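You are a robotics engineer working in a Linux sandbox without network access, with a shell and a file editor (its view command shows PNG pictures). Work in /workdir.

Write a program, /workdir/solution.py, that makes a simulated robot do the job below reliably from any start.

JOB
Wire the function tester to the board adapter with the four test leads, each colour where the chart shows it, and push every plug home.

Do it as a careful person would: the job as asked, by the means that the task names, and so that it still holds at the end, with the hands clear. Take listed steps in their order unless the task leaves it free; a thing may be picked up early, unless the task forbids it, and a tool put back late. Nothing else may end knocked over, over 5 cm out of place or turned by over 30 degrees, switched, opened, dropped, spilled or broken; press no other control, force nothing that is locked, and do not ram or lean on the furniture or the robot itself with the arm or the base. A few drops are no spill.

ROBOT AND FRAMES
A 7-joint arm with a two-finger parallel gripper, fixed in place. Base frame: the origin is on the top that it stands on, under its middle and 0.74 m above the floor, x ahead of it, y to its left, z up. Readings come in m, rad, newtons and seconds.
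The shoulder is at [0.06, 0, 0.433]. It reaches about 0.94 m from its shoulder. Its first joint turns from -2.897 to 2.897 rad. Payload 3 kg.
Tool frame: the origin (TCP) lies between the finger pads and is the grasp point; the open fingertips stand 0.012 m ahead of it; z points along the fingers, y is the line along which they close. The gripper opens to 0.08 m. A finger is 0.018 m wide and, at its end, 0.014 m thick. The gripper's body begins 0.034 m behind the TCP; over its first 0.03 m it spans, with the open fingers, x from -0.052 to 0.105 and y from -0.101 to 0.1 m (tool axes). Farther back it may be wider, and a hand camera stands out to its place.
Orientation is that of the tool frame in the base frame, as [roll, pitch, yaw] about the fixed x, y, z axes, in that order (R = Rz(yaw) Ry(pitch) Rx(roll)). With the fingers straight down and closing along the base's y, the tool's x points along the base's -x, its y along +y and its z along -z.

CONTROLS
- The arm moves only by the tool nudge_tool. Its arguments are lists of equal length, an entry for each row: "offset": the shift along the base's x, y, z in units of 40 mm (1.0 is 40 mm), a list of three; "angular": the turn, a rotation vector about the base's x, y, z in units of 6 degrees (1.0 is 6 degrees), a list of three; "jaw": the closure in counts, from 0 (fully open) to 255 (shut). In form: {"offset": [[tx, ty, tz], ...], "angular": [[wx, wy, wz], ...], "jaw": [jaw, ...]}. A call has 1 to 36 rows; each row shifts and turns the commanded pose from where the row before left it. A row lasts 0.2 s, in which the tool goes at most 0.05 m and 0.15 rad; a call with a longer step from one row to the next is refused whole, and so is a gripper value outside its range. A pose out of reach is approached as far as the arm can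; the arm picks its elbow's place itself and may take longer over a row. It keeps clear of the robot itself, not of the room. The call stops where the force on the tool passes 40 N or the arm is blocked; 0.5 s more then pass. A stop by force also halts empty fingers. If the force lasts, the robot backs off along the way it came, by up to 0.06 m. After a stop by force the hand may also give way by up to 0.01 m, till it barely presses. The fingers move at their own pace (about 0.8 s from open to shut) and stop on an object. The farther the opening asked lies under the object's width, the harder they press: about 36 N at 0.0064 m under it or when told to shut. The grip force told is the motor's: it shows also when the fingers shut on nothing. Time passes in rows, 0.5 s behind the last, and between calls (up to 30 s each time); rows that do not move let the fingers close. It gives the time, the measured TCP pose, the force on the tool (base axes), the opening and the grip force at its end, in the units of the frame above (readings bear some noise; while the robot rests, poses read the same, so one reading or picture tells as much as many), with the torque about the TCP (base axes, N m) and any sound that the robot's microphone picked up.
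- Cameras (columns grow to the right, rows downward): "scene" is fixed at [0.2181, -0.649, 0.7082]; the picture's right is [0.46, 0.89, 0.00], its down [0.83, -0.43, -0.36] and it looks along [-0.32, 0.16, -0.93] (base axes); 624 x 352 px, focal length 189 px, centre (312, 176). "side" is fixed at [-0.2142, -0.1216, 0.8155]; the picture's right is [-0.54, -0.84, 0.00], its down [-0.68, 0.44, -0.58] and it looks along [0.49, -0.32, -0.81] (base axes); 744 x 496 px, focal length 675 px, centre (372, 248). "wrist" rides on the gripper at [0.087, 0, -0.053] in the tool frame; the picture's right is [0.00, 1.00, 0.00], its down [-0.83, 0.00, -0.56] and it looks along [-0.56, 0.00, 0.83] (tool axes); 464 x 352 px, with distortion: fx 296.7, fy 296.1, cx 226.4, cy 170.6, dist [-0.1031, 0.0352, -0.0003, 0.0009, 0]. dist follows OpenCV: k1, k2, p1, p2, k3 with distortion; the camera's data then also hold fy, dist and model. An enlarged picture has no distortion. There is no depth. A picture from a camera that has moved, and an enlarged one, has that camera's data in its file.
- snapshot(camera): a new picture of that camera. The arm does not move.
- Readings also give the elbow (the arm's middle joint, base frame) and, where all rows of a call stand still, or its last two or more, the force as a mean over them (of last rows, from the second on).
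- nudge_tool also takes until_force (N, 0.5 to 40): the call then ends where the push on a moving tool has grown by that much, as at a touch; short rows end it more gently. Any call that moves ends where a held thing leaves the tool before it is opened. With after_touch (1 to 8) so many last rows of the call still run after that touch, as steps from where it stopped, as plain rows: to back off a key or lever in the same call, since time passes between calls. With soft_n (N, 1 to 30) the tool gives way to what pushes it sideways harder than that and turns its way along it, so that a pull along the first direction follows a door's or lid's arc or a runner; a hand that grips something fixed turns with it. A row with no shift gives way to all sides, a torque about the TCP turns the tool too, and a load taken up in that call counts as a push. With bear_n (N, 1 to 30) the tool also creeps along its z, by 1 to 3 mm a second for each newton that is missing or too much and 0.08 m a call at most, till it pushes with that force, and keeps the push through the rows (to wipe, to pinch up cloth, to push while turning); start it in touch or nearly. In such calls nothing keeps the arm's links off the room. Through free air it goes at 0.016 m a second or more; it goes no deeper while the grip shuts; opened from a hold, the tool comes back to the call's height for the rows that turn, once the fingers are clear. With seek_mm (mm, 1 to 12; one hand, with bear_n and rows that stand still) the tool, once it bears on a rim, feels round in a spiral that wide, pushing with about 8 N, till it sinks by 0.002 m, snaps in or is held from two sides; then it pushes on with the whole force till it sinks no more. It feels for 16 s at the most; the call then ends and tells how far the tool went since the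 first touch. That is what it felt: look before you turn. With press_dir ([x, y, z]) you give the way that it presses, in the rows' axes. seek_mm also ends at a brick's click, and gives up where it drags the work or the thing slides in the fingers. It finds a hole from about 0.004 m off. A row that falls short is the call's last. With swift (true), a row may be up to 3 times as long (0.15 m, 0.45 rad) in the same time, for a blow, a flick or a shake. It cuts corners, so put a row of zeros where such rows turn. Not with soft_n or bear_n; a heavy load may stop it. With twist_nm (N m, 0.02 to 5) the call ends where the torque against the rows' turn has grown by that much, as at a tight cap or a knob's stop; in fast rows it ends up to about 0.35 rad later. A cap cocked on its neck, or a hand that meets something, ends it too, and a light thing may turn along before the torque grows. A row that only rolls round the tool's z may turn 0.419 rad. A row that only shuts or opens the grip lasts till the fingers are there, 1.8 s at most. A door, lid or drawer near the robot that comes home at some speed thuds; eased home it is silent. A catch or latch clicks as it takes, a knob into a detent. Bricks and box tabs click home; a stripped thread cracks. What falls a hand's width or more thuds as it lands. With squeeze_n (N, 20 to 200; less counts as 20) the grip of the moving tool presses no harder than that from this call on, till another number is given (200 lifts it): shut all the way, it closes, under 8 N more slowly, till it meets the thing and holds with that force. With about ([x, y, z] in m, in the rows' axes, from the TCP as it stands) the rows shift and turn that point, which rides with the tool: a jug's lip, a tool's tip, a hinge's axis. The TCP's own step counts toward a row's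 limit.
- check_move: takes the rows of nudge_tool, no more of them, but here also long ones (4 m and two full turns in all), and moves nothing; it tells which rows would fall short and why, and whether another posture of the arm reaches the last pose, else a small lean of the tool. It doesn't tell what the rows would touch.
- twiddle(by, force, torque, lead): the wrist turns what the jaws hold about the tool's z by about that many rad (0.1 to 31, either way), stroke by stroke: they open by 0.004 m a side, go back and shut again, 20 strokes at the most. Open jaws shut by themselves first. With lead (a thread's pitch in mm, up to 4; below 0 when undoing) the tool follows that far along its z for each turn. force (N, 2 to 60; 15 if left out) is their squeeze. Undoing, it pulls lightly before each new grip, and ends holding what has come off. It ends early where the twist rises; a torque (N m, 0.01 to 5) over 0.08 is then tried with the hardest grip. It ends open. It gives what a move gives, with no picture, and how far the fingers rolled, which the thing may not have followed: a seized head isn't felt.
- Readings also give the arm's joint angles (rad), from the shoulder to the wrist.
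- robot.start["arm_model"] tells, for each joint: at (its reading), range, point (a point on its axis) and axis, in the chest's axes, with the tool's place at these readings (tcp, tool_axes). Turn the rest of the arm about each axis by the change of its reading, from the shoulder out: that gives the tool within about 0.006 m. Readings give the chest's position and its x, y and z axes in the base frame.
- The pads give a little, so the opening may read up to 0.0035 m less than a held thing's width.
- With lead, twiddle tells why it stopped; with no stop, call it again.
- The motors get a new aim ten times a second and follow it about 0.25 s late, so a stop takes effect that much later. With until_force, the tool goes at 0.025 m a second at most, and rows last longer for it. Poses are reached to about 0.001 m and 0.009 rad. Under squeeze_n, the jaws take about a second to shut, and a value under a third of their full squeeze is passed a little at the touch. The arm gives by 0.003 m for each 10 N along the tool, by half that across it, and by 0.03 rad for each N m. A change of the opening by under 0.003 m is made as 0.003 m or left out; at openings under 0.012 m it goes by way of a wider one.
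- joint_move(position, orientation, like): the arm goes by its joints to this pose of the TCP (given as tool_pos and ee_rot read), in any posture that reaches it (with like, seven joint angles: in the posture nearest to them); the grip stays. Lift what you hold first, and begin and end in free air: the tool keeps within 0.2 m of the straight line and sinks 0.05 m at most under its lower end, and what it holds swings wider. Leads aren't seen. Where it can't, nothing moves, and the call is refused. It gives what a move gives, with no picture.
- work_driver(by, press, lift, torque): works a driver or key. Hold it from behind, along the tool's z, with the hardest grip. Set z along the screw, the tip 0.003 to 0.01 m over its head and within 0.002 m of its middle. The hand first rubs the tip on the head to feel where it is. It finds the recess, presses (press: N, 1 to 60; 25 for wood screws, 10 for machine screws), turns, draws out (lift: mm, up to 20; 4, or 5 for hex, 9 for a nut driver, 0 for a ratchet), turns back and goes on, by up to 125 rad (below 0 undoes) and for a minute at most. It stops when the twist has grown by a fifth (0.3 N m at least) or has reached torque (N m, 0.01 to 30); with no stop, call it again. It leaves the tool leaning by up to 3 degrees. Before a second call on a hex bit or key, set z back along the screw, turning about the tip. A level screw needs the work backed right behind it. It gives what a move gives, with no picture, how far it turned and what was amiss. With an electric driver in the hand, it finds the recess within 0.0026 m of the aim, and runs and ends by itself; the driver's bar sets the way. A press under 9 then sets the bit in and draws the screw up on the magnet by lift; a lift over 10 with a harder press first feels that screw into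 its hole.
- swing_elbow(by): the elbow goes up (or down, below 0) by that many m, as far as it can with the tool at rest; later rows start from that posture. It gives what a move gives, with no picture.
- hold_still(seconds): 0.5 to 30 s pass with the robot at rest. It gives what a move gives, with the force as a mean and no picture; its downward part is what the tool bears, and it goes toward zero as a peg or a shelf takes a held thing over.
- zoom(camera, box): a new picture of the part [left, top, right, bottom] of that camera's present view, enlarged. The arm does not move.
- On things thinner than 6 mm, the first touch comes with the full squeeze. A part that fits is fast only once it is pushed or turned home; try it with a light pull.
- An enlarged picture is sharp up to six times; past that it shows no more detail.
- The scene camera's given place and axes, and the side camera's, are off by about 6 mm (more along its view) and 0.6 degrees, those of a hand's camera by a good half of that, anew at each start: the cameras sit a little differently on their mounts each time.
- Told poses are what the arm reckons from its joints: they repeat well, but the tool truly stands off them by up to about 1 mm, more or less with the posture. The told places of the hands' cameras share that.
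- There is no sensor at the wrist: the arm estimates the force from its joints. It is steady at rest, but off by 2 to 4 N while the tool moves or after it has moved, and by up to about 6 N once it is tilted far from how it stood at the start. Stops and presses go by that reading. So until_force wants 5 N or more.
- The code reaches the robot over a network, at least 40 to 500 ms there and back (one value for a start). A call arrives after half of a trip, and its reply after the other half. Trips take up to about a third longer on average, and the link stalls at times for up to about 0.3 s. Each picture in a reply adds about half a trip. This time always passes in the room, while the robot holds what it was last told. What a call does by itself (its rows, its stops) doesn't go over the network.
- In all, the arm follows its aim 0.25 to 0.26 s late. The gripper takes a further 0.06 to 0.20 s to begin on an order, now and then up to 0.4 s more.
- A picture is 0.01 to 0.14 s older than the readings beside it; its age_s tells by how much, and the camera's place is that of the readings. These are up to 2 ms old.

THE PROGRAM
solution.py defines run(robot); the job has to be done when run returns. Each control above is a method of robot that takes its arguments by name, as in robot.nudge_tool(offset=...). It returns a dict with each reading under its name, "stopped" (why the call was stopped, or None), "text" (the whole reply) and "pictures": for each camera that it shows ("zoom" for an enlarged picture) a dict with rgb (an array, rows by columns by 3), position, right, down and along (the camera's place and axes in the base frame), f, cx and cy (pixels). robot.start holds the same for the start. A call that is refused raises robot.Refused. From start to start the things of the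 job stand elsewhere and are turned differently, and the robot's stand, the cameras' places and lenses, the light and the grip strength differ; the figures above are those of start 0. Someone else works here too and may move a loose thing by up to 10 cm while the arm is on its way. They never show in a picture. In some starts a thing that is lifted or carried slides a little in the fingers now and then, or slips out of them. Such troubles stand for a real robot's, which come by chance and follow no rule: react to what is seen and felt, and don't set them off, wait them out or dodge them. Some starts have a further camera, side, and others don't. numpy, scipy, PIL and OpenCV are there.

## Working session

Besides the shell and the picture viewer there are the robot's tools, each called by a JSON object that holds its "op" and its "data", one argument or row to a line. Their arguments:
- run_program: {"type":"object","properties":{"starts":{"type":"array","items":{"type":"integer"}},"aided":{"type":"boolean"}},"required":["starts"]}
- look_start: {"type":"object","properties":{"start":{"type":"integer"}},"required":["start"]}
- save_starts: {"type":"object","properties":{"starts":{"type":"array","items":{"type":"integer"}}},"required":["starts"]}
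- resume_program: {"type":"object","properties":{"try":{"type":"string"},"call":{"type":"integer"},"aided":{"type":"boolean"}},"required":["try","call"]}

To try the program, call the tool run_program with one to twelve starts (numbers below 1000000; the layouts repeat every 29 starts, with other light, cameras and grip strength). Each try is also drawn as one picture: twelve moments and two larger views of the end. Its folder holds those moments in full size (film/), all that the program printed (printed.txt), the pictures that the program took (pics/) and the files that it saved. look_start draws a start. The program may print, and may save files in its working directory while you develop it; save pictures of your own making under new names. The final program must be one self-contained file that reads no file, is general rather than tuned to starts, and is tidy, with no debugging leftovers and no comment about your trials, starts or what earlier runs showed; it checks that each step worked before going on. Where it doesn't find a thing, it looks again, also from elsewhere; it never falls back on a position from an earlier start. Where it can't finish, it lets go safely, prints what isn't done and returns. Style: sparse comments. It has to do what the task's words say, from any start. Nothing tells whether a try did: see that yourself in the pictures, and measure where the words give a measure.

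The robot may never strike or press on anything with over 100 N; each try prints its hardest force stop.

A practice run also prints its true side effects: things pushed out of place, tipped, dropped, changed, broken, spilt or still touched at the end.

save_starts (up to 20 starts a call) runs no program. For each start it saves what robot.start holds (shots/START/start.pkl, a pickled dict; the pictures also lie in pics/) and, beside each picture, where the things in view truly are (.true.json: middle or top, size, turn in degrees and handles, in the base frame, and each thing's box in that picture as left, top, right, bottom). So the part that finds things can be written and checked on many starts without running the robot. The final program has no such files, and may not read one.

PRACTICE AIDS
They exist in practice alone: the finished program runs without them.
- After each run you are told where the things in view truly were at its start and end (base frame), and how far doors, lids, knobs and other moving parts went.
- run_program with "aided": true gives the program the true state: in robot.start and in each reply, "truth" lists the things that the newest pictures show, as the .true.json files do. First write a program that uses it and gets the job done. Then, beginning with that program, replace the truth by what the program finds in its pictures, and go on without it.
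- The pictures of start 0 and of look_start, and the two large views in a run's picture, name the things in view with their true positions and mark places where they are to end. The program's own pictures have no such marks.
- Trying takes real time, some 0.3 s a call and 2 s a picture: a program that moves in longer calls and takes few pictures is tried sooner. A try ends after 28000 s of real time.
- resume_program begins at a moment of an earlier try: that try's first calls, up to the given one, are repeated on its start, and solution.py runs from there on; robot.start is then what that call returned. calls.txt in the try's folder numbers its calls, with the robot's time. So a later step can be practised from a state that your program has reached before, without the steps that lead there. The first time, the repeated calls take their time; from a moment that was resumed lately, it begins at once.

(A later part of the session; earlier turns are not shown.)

```bash
cd /workdir && cat dev/build.sh && wc -l dev/p*.py && cat dev/p1_base.py dev/p2_arm.py
```

```text
cd /workdir/dev
cat p1_base.py p2_arm.py p3_view.py p4_leads.py p5_job.py p6_wire.py > clean.py
if [ "$1" = clean ]; then cp clean.py ../solution.py; else cat clean.py dbg.py > ../solution.py; fi
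python -c "import ast;ast.parse(open('/workdir/solution.py').read())"
  119 dev/p1_base.py
  204 dev/p2_arm.py
  144 dev/p3_view.py
  231 dev/p4_leads.py
  160 dev/p5_job.py
  514 dev/p6_wire.py
   22 dev/pcb.py
 1394 total
"""Wires the function tester to the board adapter with four test leads, as the chart shows."""
import re
from collections import namedtuple
from contextlib import suppress
from dataclasses import dataclass
from functools import lru_cache
from itertools import product

import cv2
import numpy as np
from scipy.ndimage import distance_transform_edt, map_coordinates
from scipy.optimize import least_squares, minimize
from scipy.spatial.transform import Rotation

UP = np.array([0.0, 0.0, 1.0])
COLOURS = ("red", "yellow", "blue", "black")
SOCKET_NAMES = ("24V", "0V", "PE", "SIG", "MES", "A", "B", "C", "D", "E")

# Sizes of the things, in m. A plug's frame has its origin at the pin's tip and x along the pin.
SOCKET_PITCH, SOCKET_HEIGHT, BOX_SPACING = 0.04, 0.036, 0.27
PIN, BODY_MIDDLE, BODY_END, BOOT_END, PLUG_HALF = 0.014, 0.031, 0.048, 0.059, 0.0065
# A cable from a socket is off the bench up to HANGING before the boxes.
LEAD_LENGTH, BENCH_DEPTH, HANGING = 0.48, 0.35, 0.17

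Pose = namedtuple("Pose", "p R")
Block = namedtuple("Block", "centre half axes radius", defaults=(np.eye(3), 0.0))


class GiveUp(Exception):
    pass


class Setback(Exception):
    """A step did not work; the bench is looked at anew."""


def unit(v):
    return v / np.linalg.norm(v, axis=-1, keepdims=True)


def flat(v):
    return unit(v * [1, 1, 0])


def turn(axis, angle):
    return Rotation.from_rotvec(np.multiply.outer(angle, axis)).as_matrix()


def bearing(angle):
    return np.stack([np.cos(angle), np.sin(angle), np.zeros_like(angle)], -1)


def angle_of(v):
    return np.arctan2(v[..., 1], v[..., 0])


def wrap(angle):
    return (angle + np.pi) % (2 * np.pi) - np.pi


def level(heading):
    return np.stack(np.broadcast_arrays(heading, np.cross(UP, heading), UP), -1)


def hand_axes(heading, tilt):
    """Fingers down and tilted towards the heading, with the camera trailing."""
    return level(heading) @ turn([0, 1, 0], np.pi - tilt)


def shifted(pose, by):
    return Pose(pose.p + by, pose.R)


def seen_from(frame, pose):
    return Pose((pose.p - frame.p) @ frame.R, frame.R.T @ pose.R)


def carried_by(frame, pose):
    return Pose(frame.p + frame.R @ pose.p, frame.R @ pose.R)


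def tool_for(plug, held):
    """The tool's pose that puts a plug, which lies so in the tool frame, at the given pose."""
    R = plug.R @ held.R.T
    return Pose(plug.p - R @ held.p, R)


def distance_to(block, points):
    d = np.abs((points - block.centre) @ block.axes) - block.half
    return np.linalg.norm(np.maximum(d, 0), axis=-1) + np.minimum(d.max(-1), 0) - block.radius


def corners(block):
    signs = np.array(list(product((-1, 1), repeat=3)))
    return block.centre + (signs * np.add(block.half, block.radius)) @ block.axes.T


def plug_block(plug):
    return Block(plug.p - 0.036 * plug.R[:, 0], (0.023, PLUG_HALF, PLUG_HALF), plug.R)


def boot_of(plug):
    return plug.p - BOOT_END * plug.R[:, 0]


def finger_room(pose, gap, blocks):
    parts = np.array([(side * (gap / 2 + y), z, r) for side in (-1, 1)
                      for y, z, r in ((0.007, 0.004, 0.009), (0.008, -0.008, 0.01), (0.013, -0.021, 0.011))])
    centres = pose.p[..., None, :] + parts[:, :2] @ np.swapaxes(pose.R, -1, -2)[..., 1:, :]
    gaps = [distance_to(block, centres) - parts[:, 2] for block in blocks]
    return np.min(gaps, (0, -1)) if gaps else np.inf


def finger_blocks(pose, gap):
    parts = ((0.007, 0.002, (0.009, 0.007, 0.010)), (0.016, -0.021, (0.011, 0.010, 0.013)))
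    return [Block(pose.p + pose.R @ [0, side * (gap / 2 + y), z], half, pose.R)
            for side in (-1, 1) for y, z, half in parts]


# ---------------------------------------------------------------- arm

STAND = [
    Block((-0.025, 0.035, 0.085), (0.175, 0.165, 0.015)),
    Block((0.015, 0.0, 0.135), (0.085, 0.06, 0.01), radius=0.035),
    Block((0.06, 0.0, 0.25), (0.0, 0.0, 0.2), radius=0.068),
    Block((0.0, 0.0, 0.0), (0.02, 0.02, 0.0), radius=0.085),
]

# Spheres (x, y, z, radius) that fill the hand, in the tool frame.
HAND = np.array(
    [(side * x, y * span, z, r) for side in (-1, 1) for y in np.linspace(-1, 1, 9)
     for x, span, z, r in ((0.010, 0.091, -0.044, 0.010), (0.015, 0.086, -0.088, 0.016))]
    + [(-0.045, y, z, 0.009) for y in (-0.01, 0.01) for z in (-0.051, -0.072)]
    + [(x, -0.065, -0.125, 0.023) for x in (-0.018, 0.018)]
    + [(0.093, 0, -0.063, 0.02), (0.055, 0, -0.082, 0.01), (0, 0.08, -0.112, 0.022),
       (0, 0, -0.14, 0.048), (0, 0, -0.2, 0.052), (0, 0, -0.25, 0.05)])


class Arm:
    """Kinematics, clearance and motion."""

    def __init__(self, robot):
        self.robot = robot
        model, chest = robot.start["arm_model"], np.array(robot.start["chest position"])
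        self.zero = np.array(model["at"])
        self.low, self.high = np.array(model["range"]).T
        self.pivots, self.axes = np.array(model["point"]) + chest, unit(np.array(model["axis"]))
        self.tool = Pose(np.array(model["tcp"]) + chest,
                         Rotation.from_matrix(np.array(model["tool_axes"]).T).as_matrix())
        self.rng = np.random.default_rng(0)
        self.obstacles = list(STAND)
        self.jaw, self.heard = 0, set()
        self.note(robot.start)

    def note(self, reply, aim=None):
        self.reply = reply
        self.pose = Pose(np.array(reply["tool_pos"]), Rotation.from_euler("xyz", reply["ee_rot"]).as_matrix())
        self.q, self.gap = np.array(reply["joint angles"]), reply["finger_gap"]
        self.heard.update(re.findall("snap|pop", "".join(re.findall("heard:.*", reply.get("text", "")))))
        kept = aim is not None and not reply["stopped"] and self.near(aim, 0.025, 0.1)
        self.aim = aim if kept else self.pose
        return kept and self.near(aim, 0.004, 0.03)

    def near(self, pose, metres, radians):
        return (np.linalg.norm(pose.p - self.pose.p) < metres
                and Rotation.from_matrix(pose.R @ self.pose.R.T).magnitude() < radians)

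    def forward(self, q):
        q = np.atleast_2d(q) - self.zero
        R, t, pivots, axes = np.tile(np.eye(3), (len(q), 1, 1)), np.zeros((len(q), 3)), [], []
        for pivot, axis, angle in zip(self.pivots, self.axes, q.T):
            pivots.append(R @ pivot + t)
            axes.append(R @ axis)
            R = R @ turn(axis, angle)
            t = pivots[-1] - R @ pivot
        return Pose(R @ self.tool.p + t, R @ self.tool.R), np.stack(pivots, 1), np.stack(axes, 1)

    def inverse(self, pose, seeds):
        q, solved = np.atleast_2d(seeds), [np.empty((0, 7))]
        for _ in range(30):
            tool, pivots, axes = self.forward(q)
            twist = Rotation.from_matrix(pose.R @ tool.R.transpose(0, 2, 1)).as_rotvec()
            error = np.c_[pose.p - tool.p, 0.3 * twist]
            J = np.concatenate([np.cross(axes, tool.p[:, None] - pivots), 0.3 * axes], 2)
            step = (J @ np.linalg.solve(J.transpose(0, 2, 1) @ J + 1e-4 * np.eye(6), error[..., None]))[..., 0]
            done = np.abs(error).max(1) < 2e-4
            solved.append(q[done])
            q = np.clip(q + step / np.maximum(1, 2 * np.abs(step).max(1, keepdims=True)), self.low, self.high)[~done]
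            if not len(q):
                break
        return np.concatenate(solved)

    def room_for(self, centres, radii, extra=()):
        gaps = [centres[..., 2]] + [distance_to(block, centres) for block in (*self.obstacles, *extra)]
        return (np.min(gaps, 0) - radii).min(-1)

    def hand_room(self, pose, extra=()):
        centres = pose.p[..., None, :] + HAND[:, :3] @ np.swapaxes(pose.R, -1, -2)
        return self.room_for(centres, HAND[:, 3], extra)

    def link_room(self, pivots, axes):
        elbow, wrist, forearm = pivots[:, 3], pivots[:, 4], axes[:, 4]
        centres = np.stack([wrist + d * axes[:, 5] for d in (-0.05, 0.05)]
                           + [wrist - d * forearm for d in (0.1, 0.2, 0.3)]
                           + [elbow + d * axes[:, 3] for d in (-0.05, 0.05)], 1)
        shoulder = np.stack([pivots[:, 1] + d * axes[:, 1] for d in (-0.06, 0.06)], 1)
        to_shoulder = np.linalg.norm(centres[:, :, None] - shoulder[:, None], axis=-1).min((1, 2)) - 0.125
        return np.minimum(self.room_for(centres, 0.062), to_shoulder)

    def postures(self, pose, seeds):
        """Clear postures that reach the pose, and how awkward each is."""
        seeds = seeds[self.rng.integers(len(seeds), size=120)] + self.rng.normal(0, 0.3, (120, 7))
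        q = self.inverse(pose, np.r_[self.q[None], seeds, self.rng.uniform(self.low, self.high, (80, 7))])
        if not len(q):
            return q, np.empty(0)
        _, pivots, axes = self.forward(q)
        room, slack = self.link_room(pivots, axes), np.minimum(q - self.low, self.high - q).min(1)
        cost = (np.maximum(0, 1 - room / 0.05) ** 2 * 2 + np.maximum(0, 1 - slack / 0.4) ** 2 * 2
                + 4 * (pivots[:, 3, 2].max() - pivots[:, 3, 2]) + 0.4 * np.maximum(0, np.abs(q[:, 4]) - 1.3) ** 2
                + 0.3 * np.maximum(0, np.abs(q[:, 2]) - 1.0) ** 2)
        usable = (room > 0.005) & (slack > 0.05)
        return q[usable], cost[usable]

    def route(self, poses, holding=False):
        """The easiest unbroken chain of postures through the poses, and its cost."""
        last, total, layers = self.q[None], np.zeros(1), []
        for pose in poses:
            q, cost = self.postures(pose, last)
            if not len(q):
                return None, np.inf
            step = np.linalg.norm(q[:, None] - last, axis=2)
            edges = total + (np.where(step < 1.3, step ** 2, np.inf) if layers or holding else 0.15 * step)
            keep = np.isfinite(edges.min(1))
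            if not keep.any():
                return None, np.inf
            layers.append((q[keep], edges.argmin(1)[keep]))
            last, total = q[keep], (edges.min(1) + cost)[keep]
        chain, index = [], total.argmin()
        for q, previous in layers[::-1]:
            chain.insert(0, q[index])
            index = previous[index]
        return chain, total.min()

    def clear_between(self, a, b, stray=0.15):
        steps = np.linspace(0, 1, 8 + int(10 * np.abs(b - a).max()))[:, None]
        tool, pivots, axes = self.forward(a + steps * (b - a))
        tips = self.room_for(tool.p[:, None] + tool.R[:, :, 1][:, None] * [[-0.5], [0.5]] * self.gap, 0.025)
        for room, wanted in ((self.hand_room(tool), 0.025), (self.link_room(pivots, axes), 0.025), (tips, 0.04)):
            if room.min() < min(wanted, room[0], room[-1]) - 0.004:
                return False
        line = tool.p[0] + steps * (tool.p[-1] - tool.p[0])
        return np.linalg.norm(tool.p - line, axis=1).max() < stray

    def to_posture(self, q):
        tool = self.forward(q)[0]
        pose = Pose(tool.p[0], tool.R[0])
        try:
            reply = self.robot.joint_move(position=pose.p.tolist(), like=q.tolist(),
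                                          orientation=Rotation.from_matrix(pose.R).as_euler("xyz").tolist())
        except self.robot.Refused:
            return False
        return self.note(reply, pose)

    def raised(self, q, by):
        tool = self.forward(q)[0]
        outwards = flat(tool.p[0] - self.pivots[0])
        return list(self.inverse(Pose(tool.p[0] + by * (UP + 0.4 * outwards), tool.R[0]), q))

    def reach(self, goal):
        """Takes the empty hand to a posture, by a higher way where the direct one is not clear or refused."""
        for attempt in range(3):
            ways = [[]]
            for by in (0.06, 0.13, 0.22):
                first, second = self.raised(self.q, by), self.raised(goal, by)
                ways += [second, first, first + second]
                if first and second:
                    ways += [first + [via] + second for via in self.raised((first[0] + second[0]) / 2, by)]
            chains = ([self.q, *way, goal] for way in ways)
            chain = next((c for c in chains if all(map(self.clear_between, c, c[1:]))), None)
            if chain is None:
                return False
            steps = [a + t * (b - a) for a, b in zip(chain, chain[1:]) for t in np.linspace(0, 1, 2 + 2 * attempt)[1:]]
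            if all(self.to_posture(q) for q in steps):
                return True
        return False

    def travel(self, options):
        """Goes to the first of these poses that is easily reached, else to the least awkward."""
        awkward = []
        for pose in options:
            if self.hand_room(pose) < 0.015:
                continue
            chain, cost = self.route([pose])
            if cost < 1.5 and self.reach(chain[0]):
                return True
            if chain:
                awkward.append((cost, chain[0]))
        return any(self.reach(q) for _, q in sorted(awkward, key=lambda item: item[0])[:4])

    def rows(self, pose, step):
        shift, twist = pose.p - self.aim.p, Rotation.from_matrix(pose.R @ self.aim.R.T).as_rotvec()
        count = int(np.clip(np.ceil(max(np.linalg.norm(shift) / step, np.linalg.norm(twist) / 0.08)), 1, 36))
        return dict(offset=[(shift / count / 0.04).tolist()] * count, jaw=[self.jaw] * count,
                    angular=[(twist / count / np.radians(6)).tolist()] * count)

    def can_slide(self, pose):
        return "fall short" not in self.robot.check_move(**self.rows(pose, 0.02))["text"]

    def slide(self, pose, step=0.015, **guards):
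        """A straight move of the tool."""
        return self.note(self.robot.nudge_tool(**self.rows(pose, step), **guards), pose)

    def set_gap(self, gap):
        self.jaw = int(round(255 * (1 - gap / 0.08)))
        self.note(self.robot.nudge_tool(offset=[[0, 0, 0]], angular=[[0, 0, 0]], jaw=[self.jaw]), self.aim)

    def feel(self, **manner):
        self.note(self.robot.nudge_tool(offset=[[0, 0, 0]] * 5, angular=[[0, 0, 0]] * 5, jaw=[self.jaw] * 5, **manner))

    def settle(self):
        self.note(self.robot.hold_still(seconds=0.5), self.aim)
```

```bash
cd /workdir && cat dev/p3_view.py dev/p4_leads.py
```

```text
# ---------------------------------------------------------------- pictures

class View:
    """A picture and its camera; `fix` corrects the camera's place and turn, in its own axes."""

    def __init__(self, picture, fix=np.zeros(6)):
        self.picture, self.rgb = picture, picture["rgb"]
        told = np.stack([picture["right"], picture["down"], picture["along"]], 1)
        self.eye = picture["position"] + told @ fix[:3]
        self.axes = told @ Rotation.from_rotvec(fix[3:]).as_matrix()
        self.f, self.centre = picture["f"], np.array([picture["cx"], picture["cy"]]) - 0.5

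    def project(self, points):
        local = (points - self.eye) @ self.axes
        return self.centre + self.f * local[..., :2] / np.maximum(local[..., 2:], 0.01)

    def onto(self, pixels, point, normal=UP):
        """Where the pixels' rays meet a plane."""
        rays = ((pixels - self.centre) / self.f) @ self.axes[:, :2].T + self.axes[:, 2]
        return self.eye + rays * ((point - self.eye) @ normal / (rays @ normal))[..., None]

    def metres_per_pixel(self, points):
        return (points - self.eye) @ self.axes[:, 2] / self.f

    def warp(self, image, points):
        pixels = self.project(points).astype(np.float32)
        return cv2.remap(image, pixels[..., 0], pixels[..., 1], cv2.INTER_LINEAR)

    def cover(self, solids):
        """Mask of the pixels that these convex sets of points cover."""
        mask = np.zeros(self.rgb.shape[:2], np.uint8)
        for points in solids:
            cv2.fillConvexPoly(mask, cv2.convexHull(np.round(self.project(points)).astype(np.int32)), 1)
        return mask


def sample(image, pixels):
    return map_coordinates(image, [pixels[..., 1], pixels[..., 0]], order=1, mode="nearest")


def disc(size):
    size = int(size) // 2 * 2 + 1
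    return cv2.getStructuringElement(cv2.MORPH_ELLIPSE, (size, size))


def stroke(vector):
    half = np.round(vector / 2).astype(int)
    middle = np.abs(half)
    return cv2.line(np.zeros(2 * middle[::-1] + 1, np.uint8), (middle - half).tolist(), (middle + half).tolist(), 1)


def find_boards(view):
    """Green patches as large as the circuit board on the adapter: (misfit, centre, long axis)."""
    hue, saturation, value = cv2.split(cv2.cvtColor(cv2.GaussianBlur(view.rgb, (0, 0), 0.8), cv2.COLOR_RGB2HSV))
    green = ((hue > 62) & (hue < 90) & (saturation > 110) & (value > 35)).astype(np.uint8)
    count, labels = cv2.connectedComponents(cv2.morphologyEx(green, cv2.MORPH_CLOSE, disc(5)))
    boards = []
    for label in range(1, count):
        pixels = np.argwhere(labels == label)[:, ::-1]
        if len(pixels) < 40:
            continue
        points = view.onto(pixels, 0.08 * UP)
        centre, (length, width), angle = cv2.minAreaRect(points[:, :2].astype(np.float32))
        if length < width:
            length, width, angle = width, length, angle + 90
        misfit = abs(length - 0.124) + abs(width - 0.084)
        if misfit < 0.08 and np.hypot(*centre) < 1.0 and view.metres_per_pixel(points).min() > 0:
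            boards.append((misfit, np.array([*centre, 0.08]), bearing(np.radians(angle))))
    return boards


def back_of(view, centre, axis):
    """The direction from the board to the chart, if the board's orange relay bears it out; else None."""
    back = np.cross(UP, axis)
    strip = np.linspace(-0.1, 0.1, 40)[:, None, None] * axis - 0.04 * UP
    ranges = np.linspace(0.08, 0.16, 20)[:, None] * back
    light = [np.percentile(view.warp(view.rgb[..., 0], centre + strip + side * ranges), 75) for side in (1, -1)]
    side = 1 if light[0] > light[1] else -1
    grid = np.mgrid[-0.05:0.05:0.001, -0.035:0.035:0.001].T
    board = view.warp(view.rgb, centre + 0.012 * UP + grid @ np.array([axis, back]))
    orange = cv2.inRange(cv2.cvtColor(board, cv2.COLOR_RGB2HSV), (9, 150, 60), (22, 255, 255)) > 0
    return side * back if orange.sum() > 40 and side * np.median(grid[orange][:, 0]) < 0 else None


def round_patches(view, light):
    red = cv2.GaussianBlur(view.rgb[..., 0], (0, 0), 0.6)
    found = []
    for threshold in (25, 35, 50, 70, 95, 125, 160):
        mask = (red > threshold) == light
        for outline in cv2.findContours(mask.astype(np.uint8), cv2.RETR_LIST, cv2.CHAIN_APPROX_NONE)[0]:
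            if 16 < len(outline) < 400:
                centre, (short, long), _ = cv2.fitEllipse(outline)
                if 0.93 < cv2.contourArea(outline) / (np.pi * short * long / 4 + 1e-9) < 1.05:
                    point = view.onto(np.array(centre), SOCKET_HEIGHT * UP)
                    if 0.014 < (long + 1) * view.metres_per_pixel(point) < 0.025:
                        found.append(point)
    return np.reshape(found, (-1, 3))


def disc_centre(view, point, inward, light):
    """Fits a circle to the rim of the printed disc round a socket; gives its centre's pixel."""
    along, angles = np.cross(inward, UP), np.linspace(0, 2 * np.pi, 48, endpoint=False)
    spokes, radii = np.outer(np.cos(angles), along) + np.outer(np.sin(angles), UP), np.arange(0.006, 0.012, 1e-4)
    design, red = np.c_[np.cos(angles), np.sin(angles), np.ones(48)], view.rgb[..., 0].astype(float)
    for _ in range(3):
        profile = sample(red, view.project(point + radii[:, None] * spokes[:, None]))
        edge = np.maximum(0, np.gradient(profile, axis=1) * (-1 if light else 1)) ** 2 + 1e-9
        rim = edge @ radii / edge.sum(1)
        a, b, _ = least_squares(lambda x: design @ x - rim, [0, 0, 0.009], loss="cauchy", f_scale=2e-4).x
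        point = point + a * along + b * UP
    return view.project(point)


def find_sockets(view, middle, inward, light):
    """Pixels of a box's five sockets, from left to right, or None."""
    along, points = np.cross(inward, UP), round_patches(view, light)
    points = points[np.linalg.norm(points - middle, axis=1) < 0.15]
    best, row = 0.004, None
    for a, b in product(points, repeat=2):
        if abs((b - a) @ along - 4 * SOCKET_PITCH) < 0.012:
            apart = np.linalg.norm(np.linspace(a, b, 5)[:, None] - points, axis=2)
            misfit = apart.min(1).max() + 0.1 * abs(np.linalg.norm(b - a) - 4 * SOCKET_PITCH)
            if misfit < best:
                best, row = misfit, points[apart.argmin(1)]
    return None if row is None else np.array([disc_centre(view, point, inward, light) for point in row])


def socket_row(x, y, angle, height):
    return np.array([x, y, height]) + np.outer(np.arange(-2, 3) * SOCKET_PITCH, np.cross(bearing(angle), UP))


def adjust(sightings, rows):
    """Fits both socket rows and the hand camera's mounting error to all sightings."""
    def residuals(x):
        errors = []
        for picture, box, pixels in sightings:
            view, points = View(picture, x[8:]), socket_row(*x[4 * box:4 * box + 4])
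            errors.append((view.project(points) - pixels) * view.metres_per_pixel(points)[:, None] / 3e-4)
        return np.r_[np.ravel(errors), (x[[3, 7]] - SOCKET_HEIGHT) / 3e-4, x[8:11] / 0.005, x[11:] / 0.008]

    fit = least_squares(residuals, np.r_[np.ravel(rows), np.zeros(6)], x_scale=1e-3, loss="soft_l1")
    return fit.x[:8].reshape(2, 4), fit.x[8:], 3e-4 * np.median(np.abs(fit.fun))


def surroundings(rgb, window, ignore=None):
    """The picture with small things taken out."""
    if ignore is not None and not ignore.all():
        rgb = rgb[tuple(distance_transform_edt(ignore, return_distances=False, return_indices=True))]
    return cv2.medianBlur(np.ascontiguousarray(rgb), min(int(window) // 2 * 2 + 1, 201)).astype(np.float32)


def colour_evidence(rgb, ground):
    """How much each pixel, set against the ground, looks like each lead colour; a lead gives 1 or more."""
    r, g, b = cv2.split(np.log((rgb + np.float32(8)) / (ground + 8)))
    red, yellow, blue = r - np.maximum(g, b), np.minimum(r, g) - b, (b - (r + g) / 2) / 0.75
    black = -np.max([r, g, b], 0) / 0.9 - np.maximum(0, np.max([red, yellow, blue], 0) - 0.3)
    # Black with a sheen is no darker than a shadow, but greyer than the bluish mat.
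    sheen = (r + g + b < -0.3) & (cv2.dilate(np.maximum(red, yellow), disc(5)) < 0.45)
    return np.maximum(0, np.dstack([red, yellow, blue, black + 4 * sheen * np.clip(r - (g + b) / 2 - 0.02, 0, 0.15)]))


def plane_points(corner, right, down, width, height):
    """A grid of millimetres."""
    rows, columns = np.mgrid[:height, :width][..., None] / 1000
    return corner + columns * right + rows * down


def read_chart(view, centre, along, upward):
    """The colour of each used socket, from the chart's row of dots, or None."""
    image = view.warp(view.rgb, plane_points(centre - 0.28 * along + 0.16 * upward, along, -upward, 560, 320))
    dots, colours = [], []
    for colour, layer in zip(COLOURS, cv2.split(colour_evidence(image, surroundings(image, 51)))):
        blobs = cv2.morphologyEx((layer > 0.5).astype(np.uint8), cv2.MORPH_OPEN, disc(9))
        _, _, stats, centres = cv2.connectedComponentsWithStats(blobs)
        for area, spot in zip(stats[1:, cv2.CC_STAT_AREA], centres[1:]):
            if area < 500:
                dots.append(spot)
                colours.append(colour)
    grey, slots = cv2.GaussianBlur(image.mean(2), (0, 0), 2), np.r_[0:5, 5.73:10]
    best, wiring = 0, None
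    for (a, b), first, last in product(product(dots, repeat=2), (0, 1), (8, 9)):
        pitch = (b - a) / (slots[last] - slots[first])
        if not (22 < pitch[0] < 55 and abs(pitch[1]) < 0.3 * pitch[0]):
            continue
        spots = a + np.outer(slots - slots[first], pitch)
        apart = np.linalg.norm(spots[:, None] - dots, axis=2)
        used = apart.min(1) < 0.22 * pitch[0]
        found = {int(k): colours[apart[k].argmin()] for k in np.flatnonzero(used)}
        if sorted((colour, k // 5) for k, colour in found.items()) == sorted(product(COLOURS, (0, 1))):
            whiteness = sample(grey, spots[~used]).min()
            if whiteness > best:
                best, wiring = whiteness, found
    return wiring


def patch(xs, ys):
    return np.array([(x, y, 0) for x in xs for y in ys]) / 1000


# Points of a plug seen from above: those that should show its colour, and those that should not.
BODY = patch(range(-45, -16, 2), (-4, 0, 4))
OUTLINE = [(patch(range(-45, -16, 2), (-4, 4)), 1.0), (patch(range(-70, -49, 2), (0,)), 0.5),
           (patch(range(-10, -1, 2), (-4, 0, 4)), -0.4), (patch(range(-60, -52, 2), (-7, 7)), -0.25),
           (patch(range(-46, -15, 5), (-11, 11)), -0.35)]


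class Bench:
    """A map of the lead colours before the boxes, in millimetres; `hanging` are those with a plug in a socket."""

    def __init__(self, origin, inward, hanging):
        along = np.cross(inward, UP)
        self.corner = origin - 0.55 * along + 0.15 * inward + PLUG_HALF * UP
        self.axes, self.hanging = np.stack([along, -inward], 1), hanging
        self.points = plane_points(self.corner, along, -inward, 1100, 600)
        self.layers, self.range = np.zeros((600, 1100, 4), np.float32), np.full((600, 1100), np.inf)
        self.ahead = (origin - self.points) @ inward
        self.anything = self.tall = self.layers.max(2)

    def add(self, view, screens):
        hidden = cv2.dilate(view.cover(corners(block) for block in screens), disc(7))
        distance = np.linalg.norm(self.points - view.eye, axis=2)
        nearer = (view.warp(255 - 255 * hidden, self.points) == 255) & (distance < self.range)
        ground = surroundings(view.rgb, 0.06 * view.f / view.eye[2], hidden)
        evidence = view.warp(np.minimum(1, colour_evidence(view.rgb, ground)), self.points)
        self.layers[nearer], self.range[nearer] = evidence[nearer], distance[nearer]
        self.anything = cv2.morphologyEx(self.layers.max(2), cv2.MORPH_CLOSE, disc(5))
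        self.tall = np.max([cv2.morphologyEx(self.anything, cv2.MORPH_OPEN, disc(9)),
                            *(self.layer(colour) * (self.ahead < HANGING) for colour in self.hanging)], 0)

    def layer(self, colour):
        return self.layers[..., COLOURS.index(colour)]

    def at(self, layer, points):
        return sample(layer, (points - self.corner) @ self.axes * 1000)

    def under(self, layer, pose, points):
        """The layer's values at points given in the frame of one or many poses."""
        return self.at(layer, pose.p[..., None, :] + points @ np.swapaxes(pose.R, -1, -2))

    def spots(self, colour):
        alone = (self.layer(colour) > 0.7) & (cv2.dilate(self.others(colour), disc(13)) < 0.7)
        return self.points[::2, ::2][(alone & (self.ahead < BENCH_DEPTH))[::2, ::2]]

    def others(self, colour):
        """The lead colours but this one; black counts less, as shadows pass for it."""
        return np.max([self.layer(other) * (0.65 if other == "black" else 1) for other in COLOURS if other != colour], 0)

    def plugs(self, colour, count):
        layer = np.ascontiguousarray(self.layer(colour))
        layer_or_cover = np.maximum(layer, 0.6 * self.others(colour))
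        solid = cv2.morphologyEx(self.anything, cv2.MORPH_CLOSE, disc(7))
        core = (cv2.blur(layer, (13, 21)) > 0.15) & (cv2.erode(solid, disc(7)) > 0.4) & (self.ahead < BENCH_DEPTH)
        spots = self.points[::2, ::2][core[::2, ::2]][:4000]
        headings = bearing(np.radians(np.arange(0, 360, 5)))
        poses = Pose(spots[:, None] + BODY_MIDDLE * headings, level(headings))
        score = sum(weight * self.under(layer_or_cover if weight > 0 else layer, poses, points).mean(-1)
                    for points, weight in OUTLINE)
        score[(self.under(solid, poses, BODY) > 0.4).mean(-1) < 0.85] = 0
        score[self.under(layer, poses, BODY).mean(-1) < 0.35] = 0
        found = []
        while len(found) < count and score.size and score.max() > 0.7:
            i, k = np.unravel_index(score.argmax(), score.shape)
            found.append(Pose(poses.p[i, k], poses.R[k]))
            score[distance_to(plug_block(found[-1]), spots) < 0.003] = 0
        return found

    def cable(self, colour, plug):
        """Points a centimetre apart along the cable, from the plug's boot on."""
        path, angle = [boot_of(plug)], angle_of(-plug.R[:, 0])
        bends, ahead = np.linspace(-0.6, 0.6, 25), np.arange(0.004, 0.021, 0.002)[:, None]
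        while len(path) < LEAD_LENGTH / 0.01:
            rays = path[-1] + bearing(angle + bends)[:, None] * ahead
            support = self.at(self.layer(colour), rays).mean(1) - 0.15 * np.abs(bends)
            if support.max() < 0.2:
                break
            angle += bends[support.argmax()]
            path.append(path[-1] + 0.01 * bearing(angle))

    def far_end(self, colour, plug):
        """Where the other plug of this plug's lead should lie, going by the cable; None if that is not seen."""
        spots = self.spots(colour)
        if len(spots):
            offsets = spots - (boot_of(plug) - 0.02 * plug.R[:, 0])
            cable = self.cable(colour, Pose(spots[np.linalg.norm(offsets, axis=1).argmin()] + BOOT_END * plug.R[:, 0], plug.R))
            if len(cable) > 12:
                heading = flat(cable[-1] - cable[-5])
                return Pose(cable[-1] + PIN * heading, level(heading))
        return None

    def clearances(self, colour, piece):
        """Maps of the distance to other leads and to anything tall, once this piece of a lead has gone."""
        pixels = np.round((piece - self.corner) @ self.axes * 1000).astype(np.int32)
        gone = cv2.polylines(np.zeros(self.tall.shape, np.uint8), [pixels], False, 1, 23) > (self.others(colour) > 0.6)
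        return [distance_transform_edt((layer < 0.6) | gone) / 1000 for layer in (self.others(colour), self.tall)]


PLUG_BODY = np.concatenate([corners(Block(np.array([-BODY_MIDDLE, 0, 0]), np.array([0.017, PLUG_HALF, PLUG_HALF]) - bevel))
                            for bevel in 0.002 * (1 - np.eye(3))])


def fit_plug(view, colour, guess, spread, screens, nearby=()):
    """Fits the silhouette of the plug's body; `spread` is the doubt in its own x, y, z, roll, pitch and yaw.

    Gives the pose and how much of the silhouette shows the plug's colour."""
    hidden, pixel = view.cover(map(corners, screens)), view.metres_per_pixel(plug_block(guess).centre)
    ignore = view.cover(corners(block._replace(radius=0.003)) for block in (*screens, *nearby, plug_block(guess)))
    ground = surroundings(view.rgb, 0.04 / pixel, ignore)
    light = ground.mean(2, keepdims=True)
    tint = np.median(ground / (light + 1), (0, 1))
    evidence = colour_evidence(view.rgb, np.maximum(light, np.median(light)) * tint)[..., COLOURS.index(colour)]
    across = np.subtract(*view.project(plug_block(guess).centre + np.outer((0.001, 0), guess.R[:, 1])))
    for operation, millimetres in ((cv2.MORPH_CLOSE, 3), (cv2.MORPH_OPEN, 9)):
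        evidence = cv2.morphologyEx(evidence, operation, stroke(millimetres * across))
    free, spread = np.flatnonzero(spread), np.array(spread, float)

    def moved(x):
        change = np.zeros(6)
        change[free] = x * spread[free]
        R = guess.R @ Rotation.from_rotvec(change[3:]).as_matrix()
        return Pose(guess.p + guess.R @ change[:3] + BODY_MIDDLE * (R[:, 0] - guess.R[:, 0]), R)

    def silhouette(x):
        plug = moved(x)
        return view.cover([plug.p + PLUG_BODY @ plug.R.T])

    def misfit(x):
        return 0.003 * x @ x - np.vdot(weight, silhouette(x)) / expected.sum()

    expected = silhouette(np.zeros(len(free))) > hidden
    if not expected.any():
        return guess, 0.0
    evidence = np.minimum(1, evidence / np.clip(np.median(evidence[expected]), 0.7, 1.5 if colour == "black" else 1))
    weight = (2 * evidence - 1) * (1 - hidden)
    x = min(np.random.default_rng(0).normal(size=(200, len(free))), key=misfit)
    for size in (1.0, -0.5, 0.2):
        simplex = np.r_[[x], x + size * np.eye(len(x))]
        x = minimize(misfit, x, method="Nelder-Mead", options=dict(initial_simplex=simplex, xatol=0.02, maxfev=200)).x
    shown = silhouette(x) * (1 - hidden)
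    return moved(x), np.vdot(evidence, shown) / max(shown.sum(), 0.3 * expected.sum())


def dragged(chain, shifts, turns):
    """How a lead comes to lie when a hand moves its first link; its last link is a plug.

    `shifts` (step, case, xyz) and `turns` (step, case) count from the start. In each step the lead slides and
    bends as little as it can."""
    points = chain[:, 0] + 1j * chain[:, 1]
    lengths, count = np.abs(np.diff(points)), len(chain) - 1
    start, first = points[0], np.angle(points[1] - points[0])
    angles, points = np.tile(np.unwrap(np.angle(np.diff(points))), (shifts.shape[1], 1)), points[1:]
    friction, stiffness = np.r_[np.ones(count - 2), 4, 4], np.r_[np.ones(count - 2), 20] * 3
    bends, outer = np.diff(np.eye(count), axis=0), np.maximum.outer(range(count), range(count))
    for hand, twist in zip(start + shifts[..., :1] + 1j * shifts[..., 1:2], turns):
        before, bent = points, angles @ bends.T
        angles[:, 0] = first + twist
        for _ in range(6):
            links = lengths * np.exp(1j * angles)
            slid, bending = hand + links.cumsum(1) - before, angles @ bends.T - bent
            grip, resistance = friction / (np.abs(slid) + 0.0005), stiffness / np.sqrt(np.abs(bending) + 0.01)
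            grips, pulls = (np.cumsum(terms[:, ::-1], 1)[:, ::-1] for terms in (grip, grip * slid))
            slope = (links.conj() * pulls).imag + (resistance * bending) @ bends
            curve = ((links[:, :, None] * links[:, None].conj()).real * grips[:, outer]
                     + bends.T @ (resistance[..., None] * bends))
            angles[:, 1:] -= np.linalg.solve(curve[:, 1:, 1:], slope[:, 1:, None])[..., 0]
        points = hand + np.cumsum(lengths * np.exp(1j * angles), 1)
    chains = np.stack([points.real, points.imag, np.full(points.shape, PLUG_HALF)], -1)
    heading = bearing(angles[:, -1])
    return chains, Pose(chains[:, -1] + PIN * heading, level(heading))


def spaced(points, step):
    run = np.r_[0, np.linalg.norm(np.diff(points, axis=0), axis=1).cumsum()]
    marks = np.linspace(0, run[-1], max(2, round(run[-1] / step) + 1))
    return np.stack([np.interp(marks, run, column) for column in points.T], 1)
```

```bash
cd /workdir && cat dev/p5_job.py
```

```text
# ---------------------------------------------------------------- the job

# A plug is gripped this far behind its tip, with the hand tilted and the TCP at one of two heights.
GRIP_AT, GRIP_TILT, LOW_GRIP, HIGH_GRIP = 0.037, 0.3, 0.0163, 0.0187
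GRIP_GAP, PATIENCE = 0.024, 40
GRIP_ZONE = patch(range(-46, -24, 2), (-2, 2))
BETWEEN_FINGERS = patch(range(-50, -23, 2), range(-10, 11, 2))
UNDER_FINGERS = patch(range(-46, -23, 2), (*range(-28, -11, 2), *range(12, 29, 2)))
BEFORE_GRIP, BEHIND_GRIP = patch(range(-46, 3, 2), (-2, 2)), patch(range(-100, -47, 2), range(-8, 9, 4))
WAY_FORWARD = patch(range(-8, 33, 2), range(-12, 13, 4))
AROUND_CABLE = patch(range(-13, 14, 2), range(-25, 26, 2))
PULLS = np.concatenate([reach * bearing(np.arange(16) * np.pi / 8) for reach in (0.03, 0.05, 0.075, 0.1, 0.14, 0.2)])

# The fingers come down `landing` before the grip and slide to it; they draw the plug forward by `draw` before lifting.
Grasp = namedtuple("Grasp", "plug skew held landing draw")


@dataclass(eq=False)
class Stage:
    """How a lead lies now or later: its open sockets, points on its cable and the moves that may follow."""
    sockets: list
    cable: np.ndarray
    moves: list


@dataclass(eq=False)
class Move:
    plug: Pose
    socket: int
    cost: float
    after: Stage


def nearness(cable, plug):
    """1 where a cable passes the plug's grip, falling to 0 well away from it."""
    gaps = np.linalg.norm((cable - plug.p + GRIP_AT * plug.R[:, 0])[:, :2], axis=1)
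    return np.clip((0.06 - gaps.min(initial=1)) / 0.04, 0, 1)


def nominal_grip(height):
    R = turn([0, 1, 0], np.pi - GRIP_TILT).T
    return Pose(R @ [GRIP_AT, 0, PLUG_HALF - height], R)


def swivelled(plug, angle):
    R = turn(UP, angle) @ plug.R
    return Pose(plug.p + GRIP_AT * (R[..., 0] - plug.R[..., 0]), R)


def taking(grasp):
    """The tool's poses above the plug, landed, on the plug, out from under a cable, and up."""
    pick, ahead = tool_for(swivelled(grasp.plug, grasp.skew), grasp.held), grasp.plug.R[:, 0]
    return [shifted(pick, by) for by in (0.075 * UP, grasp.landing * ahead, 0,
                                         grasp.draw * ahead + 0.008 * UP, grasp.draw * ahead + 0.065 * UP)]


class Job:
    def __init__(self, robot):
        self.robot, self.arm = robot, Arm(robot)
        self.wrist = robot.start["pictures"]["wrist"]
        view, tool = View(self.wrist), self.arm.pose
        self.mount = Pose((view.eye - tool.p) @ tool.R, tool.R.T @ view.axes)
        self.fix = np.zeros(6)
        self.wiring, self.depths, self.holding = {}, {}, None
        self.open, self.unchecked, self.unpressed = set(), set(), set()
        self.failed, self.pressed, self.tried = [], [], []

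    def picture(self, target, half_width):
        """An enlarged hand-camera picture of the space round a point."""
        self.arm.settle()
        tool = self.arm.pose
        local = ((target - tool.p) @ tool.R - self.mount.p) @ self.mount.R
        size = np.array(self.wrist["rgb"].shape[1::-1])
        half = size / 2 * min(1, half_width * self.wrist["f"] / local[2] / (size[0] / 2))
        middle = np.clip([self.wrist["cx"], self.wrist["cy"]] + self.wrist["f"] * local[:2] / local[2],
                         half, size - half)
        box = np.round(np.r_[middle - half, middle + half]).astype(int).tolist()
        return View(self.robot.zoom(camera="wrist", box=box)["pictures"]["zoom"], self.fix)

    def viewpoint(self, target, distance, heading, slant, lean=0.0):
        """The tool's pose that shows the target above the fingers, seen aslant from behind the heading."""
        axes = turn(heading, lean) @ hand_axes(heading, slant - 0.46)
        sight = turn(heading, lean) @ (np.sin(slant) * heading - np.cos(slant) * UP)
        return Pose(target - distance * sight - axes @ self.mount.p, axes)

    def look(self, target, distance, heading, slant, half_width, swings=(0, 0.5, -0.5)):
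        away = np.sign(np.cross(heading, UP) @ (target - self.arm.pivots[0]))
        options = [self.viewpoint(target, distance, turn(UP, swing) @ heading, slant + more, away * lean)
                   for lean, more in ((0, 0), (0.2, 0), (0.4, 0.1), (0.6, 0.2)) for swing in swings]
        return self.picture(target, half_width) if self.arm.travel(options) else None

    def board_sightings(self):
        """Places where the circuit board may be: first from the start's pictures, then looking round."""
        pictures = self.robot.start["pictures"]
        for step in range(7):
            yield from sorted((board for picture in pictures.values() for board in find_boards(View(picture))),
                              key=lambda board: board[0])[:2]
            spot = np.array([*self.arm.pose.p[:2], 0.42])
            self.arm.travel([Pose(spot, hand_axes(bearing(step * np.pi / 3), 0))])
            self.arm.settle()
            pictures = {name: self.robot.snapshot(camera=name)["pictures"][name] for name in pictures}

    def find_boxes(self):
        for _, centre, _ in self.board_sightings():
            heading = flat(centre - self.arm.pose.p)
            view = self.look(centre, 0.45, heading, 0.1, 0.4, swings=(0, 0.8, -0.8, 1.6, -1.6, 2.4, -2.4))
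            boards = find_boards(view) if view else []
            if not boards:
                continue
            _, centre, axis = min(boards, key=lambda board: board[0])
            inward = back_of(view, centre, axis)
            if inward is None:
                continue
            adapter = centre * [1, 1, 0] - 0.04 * inward + SOCKET_HEIGHT * UP
            if self.measure_sockets([adapter - BOX_SPACING * np.cross(inward, UP), adapter], inward):
                return
            self.arm.obstacles = list(STAND)
        raise GiveUp("the tester and the adapter were not found")

    def place_boxes(self, middles, inward):
        self.inward, self.along = inward, np.cross(inward, UP)
        self.origin = np.mean(middles, axis=0) * [1, 1, 0]
        axes = np.stack([self.along, inward, UP], 1)
        tester, adapter = (middle * [1, 1, 0] for middle in middles)
        self.boxes = [Block(tester + axes @ [0, 0.05, 0.035], (0.113, 0.05, 0.035), axes),
                      Block(adapter + axes @ [0, 0.05, 0.035], (0.108, 0.05, 0.035), axes),
                      Block(adapter + axes @ [0, 0.05, 0.075], (0.063, 0.043, 0.006), axes),
                      Block(adapter + axes @ [0, 0.05, 0.08], (0.08, 0.014, 0.01), axes),
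                      Block(adapter + axes @ [0, 0.065, 0.1], (0.05, 0.02, 0.02), axes)]
        chart = Block(self.origin + axes @ [0, 0.25, 0.1], (0.28, 0.09, 0.16), turn(self.along, -0.33) @ axes)
        walls = [Block(self.origin + axes @ [0, 0.46, 0.5], (1.5, 0.1, 1.0), axes),
                 Block(self.origin + axes @ [0.7, 0, 0.5], (0.1, 1.5, 1.0), axes)]
        self.arm.obstacles = [*STAND, *self.boxes, chart, *walls]

    def measure_sockets(self, middles, inward):
        self.place_boxes(middles, inward)
        sightings = []
        for box in (1, 0):
            seen = 0
            for distance, slant, swing, lean in ((0.3, 0.85, 0, 0), (0.26, 1.15, 0, 0), (0.25, 0.95, 0.5, 0),
                                                 (0.25, 0.95, -0.5, 0), (0.25, 0.9, 0, 0.35), (0.25, 0.9, 0, -0.35),
                                                 (0.33, 1.0, 0.25, 0), (0.33, 1.0, -0.25, 0)):
                pose = self.viewpoint(middles[box], distance, turn(UP, swing) @ inward, slant, lean)
                if seen >= 5 or not self.arm.travel([pose]):
                    continue
                view = self.picture(middles[box], 0.13)
                pixels = find_sockets(view, middles[box], inward, light=box == 0)
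                if pixels is not None:
                    seen += 1
                    sightings.append((view.picture, box, pixels))
                    points = view.onto(pixels, SOCKET_HEIGHT * UP)
                    middles[box], inward = points.mean(0), np.cross(UP, flat(points[-1] - points[0]))
            if seen < 2:
                return False
        rows, self.fix, misfit = adjust(sightings, [[*middle[:2], angle_of(inward), middle[2]] for middle in middles])
        self.sockets = np.concatenate([socket_row(*row) for row in rows])
        self.place_boxes([self.sockets[2], self.sockets[7]], np.cross(UP, flat(self.sockets[9] - self.sockets[0])))
        self.entries = np.repeat(bearing(rows[:, 2]), 5, axis=0)
        return misfit < 0.0008
```

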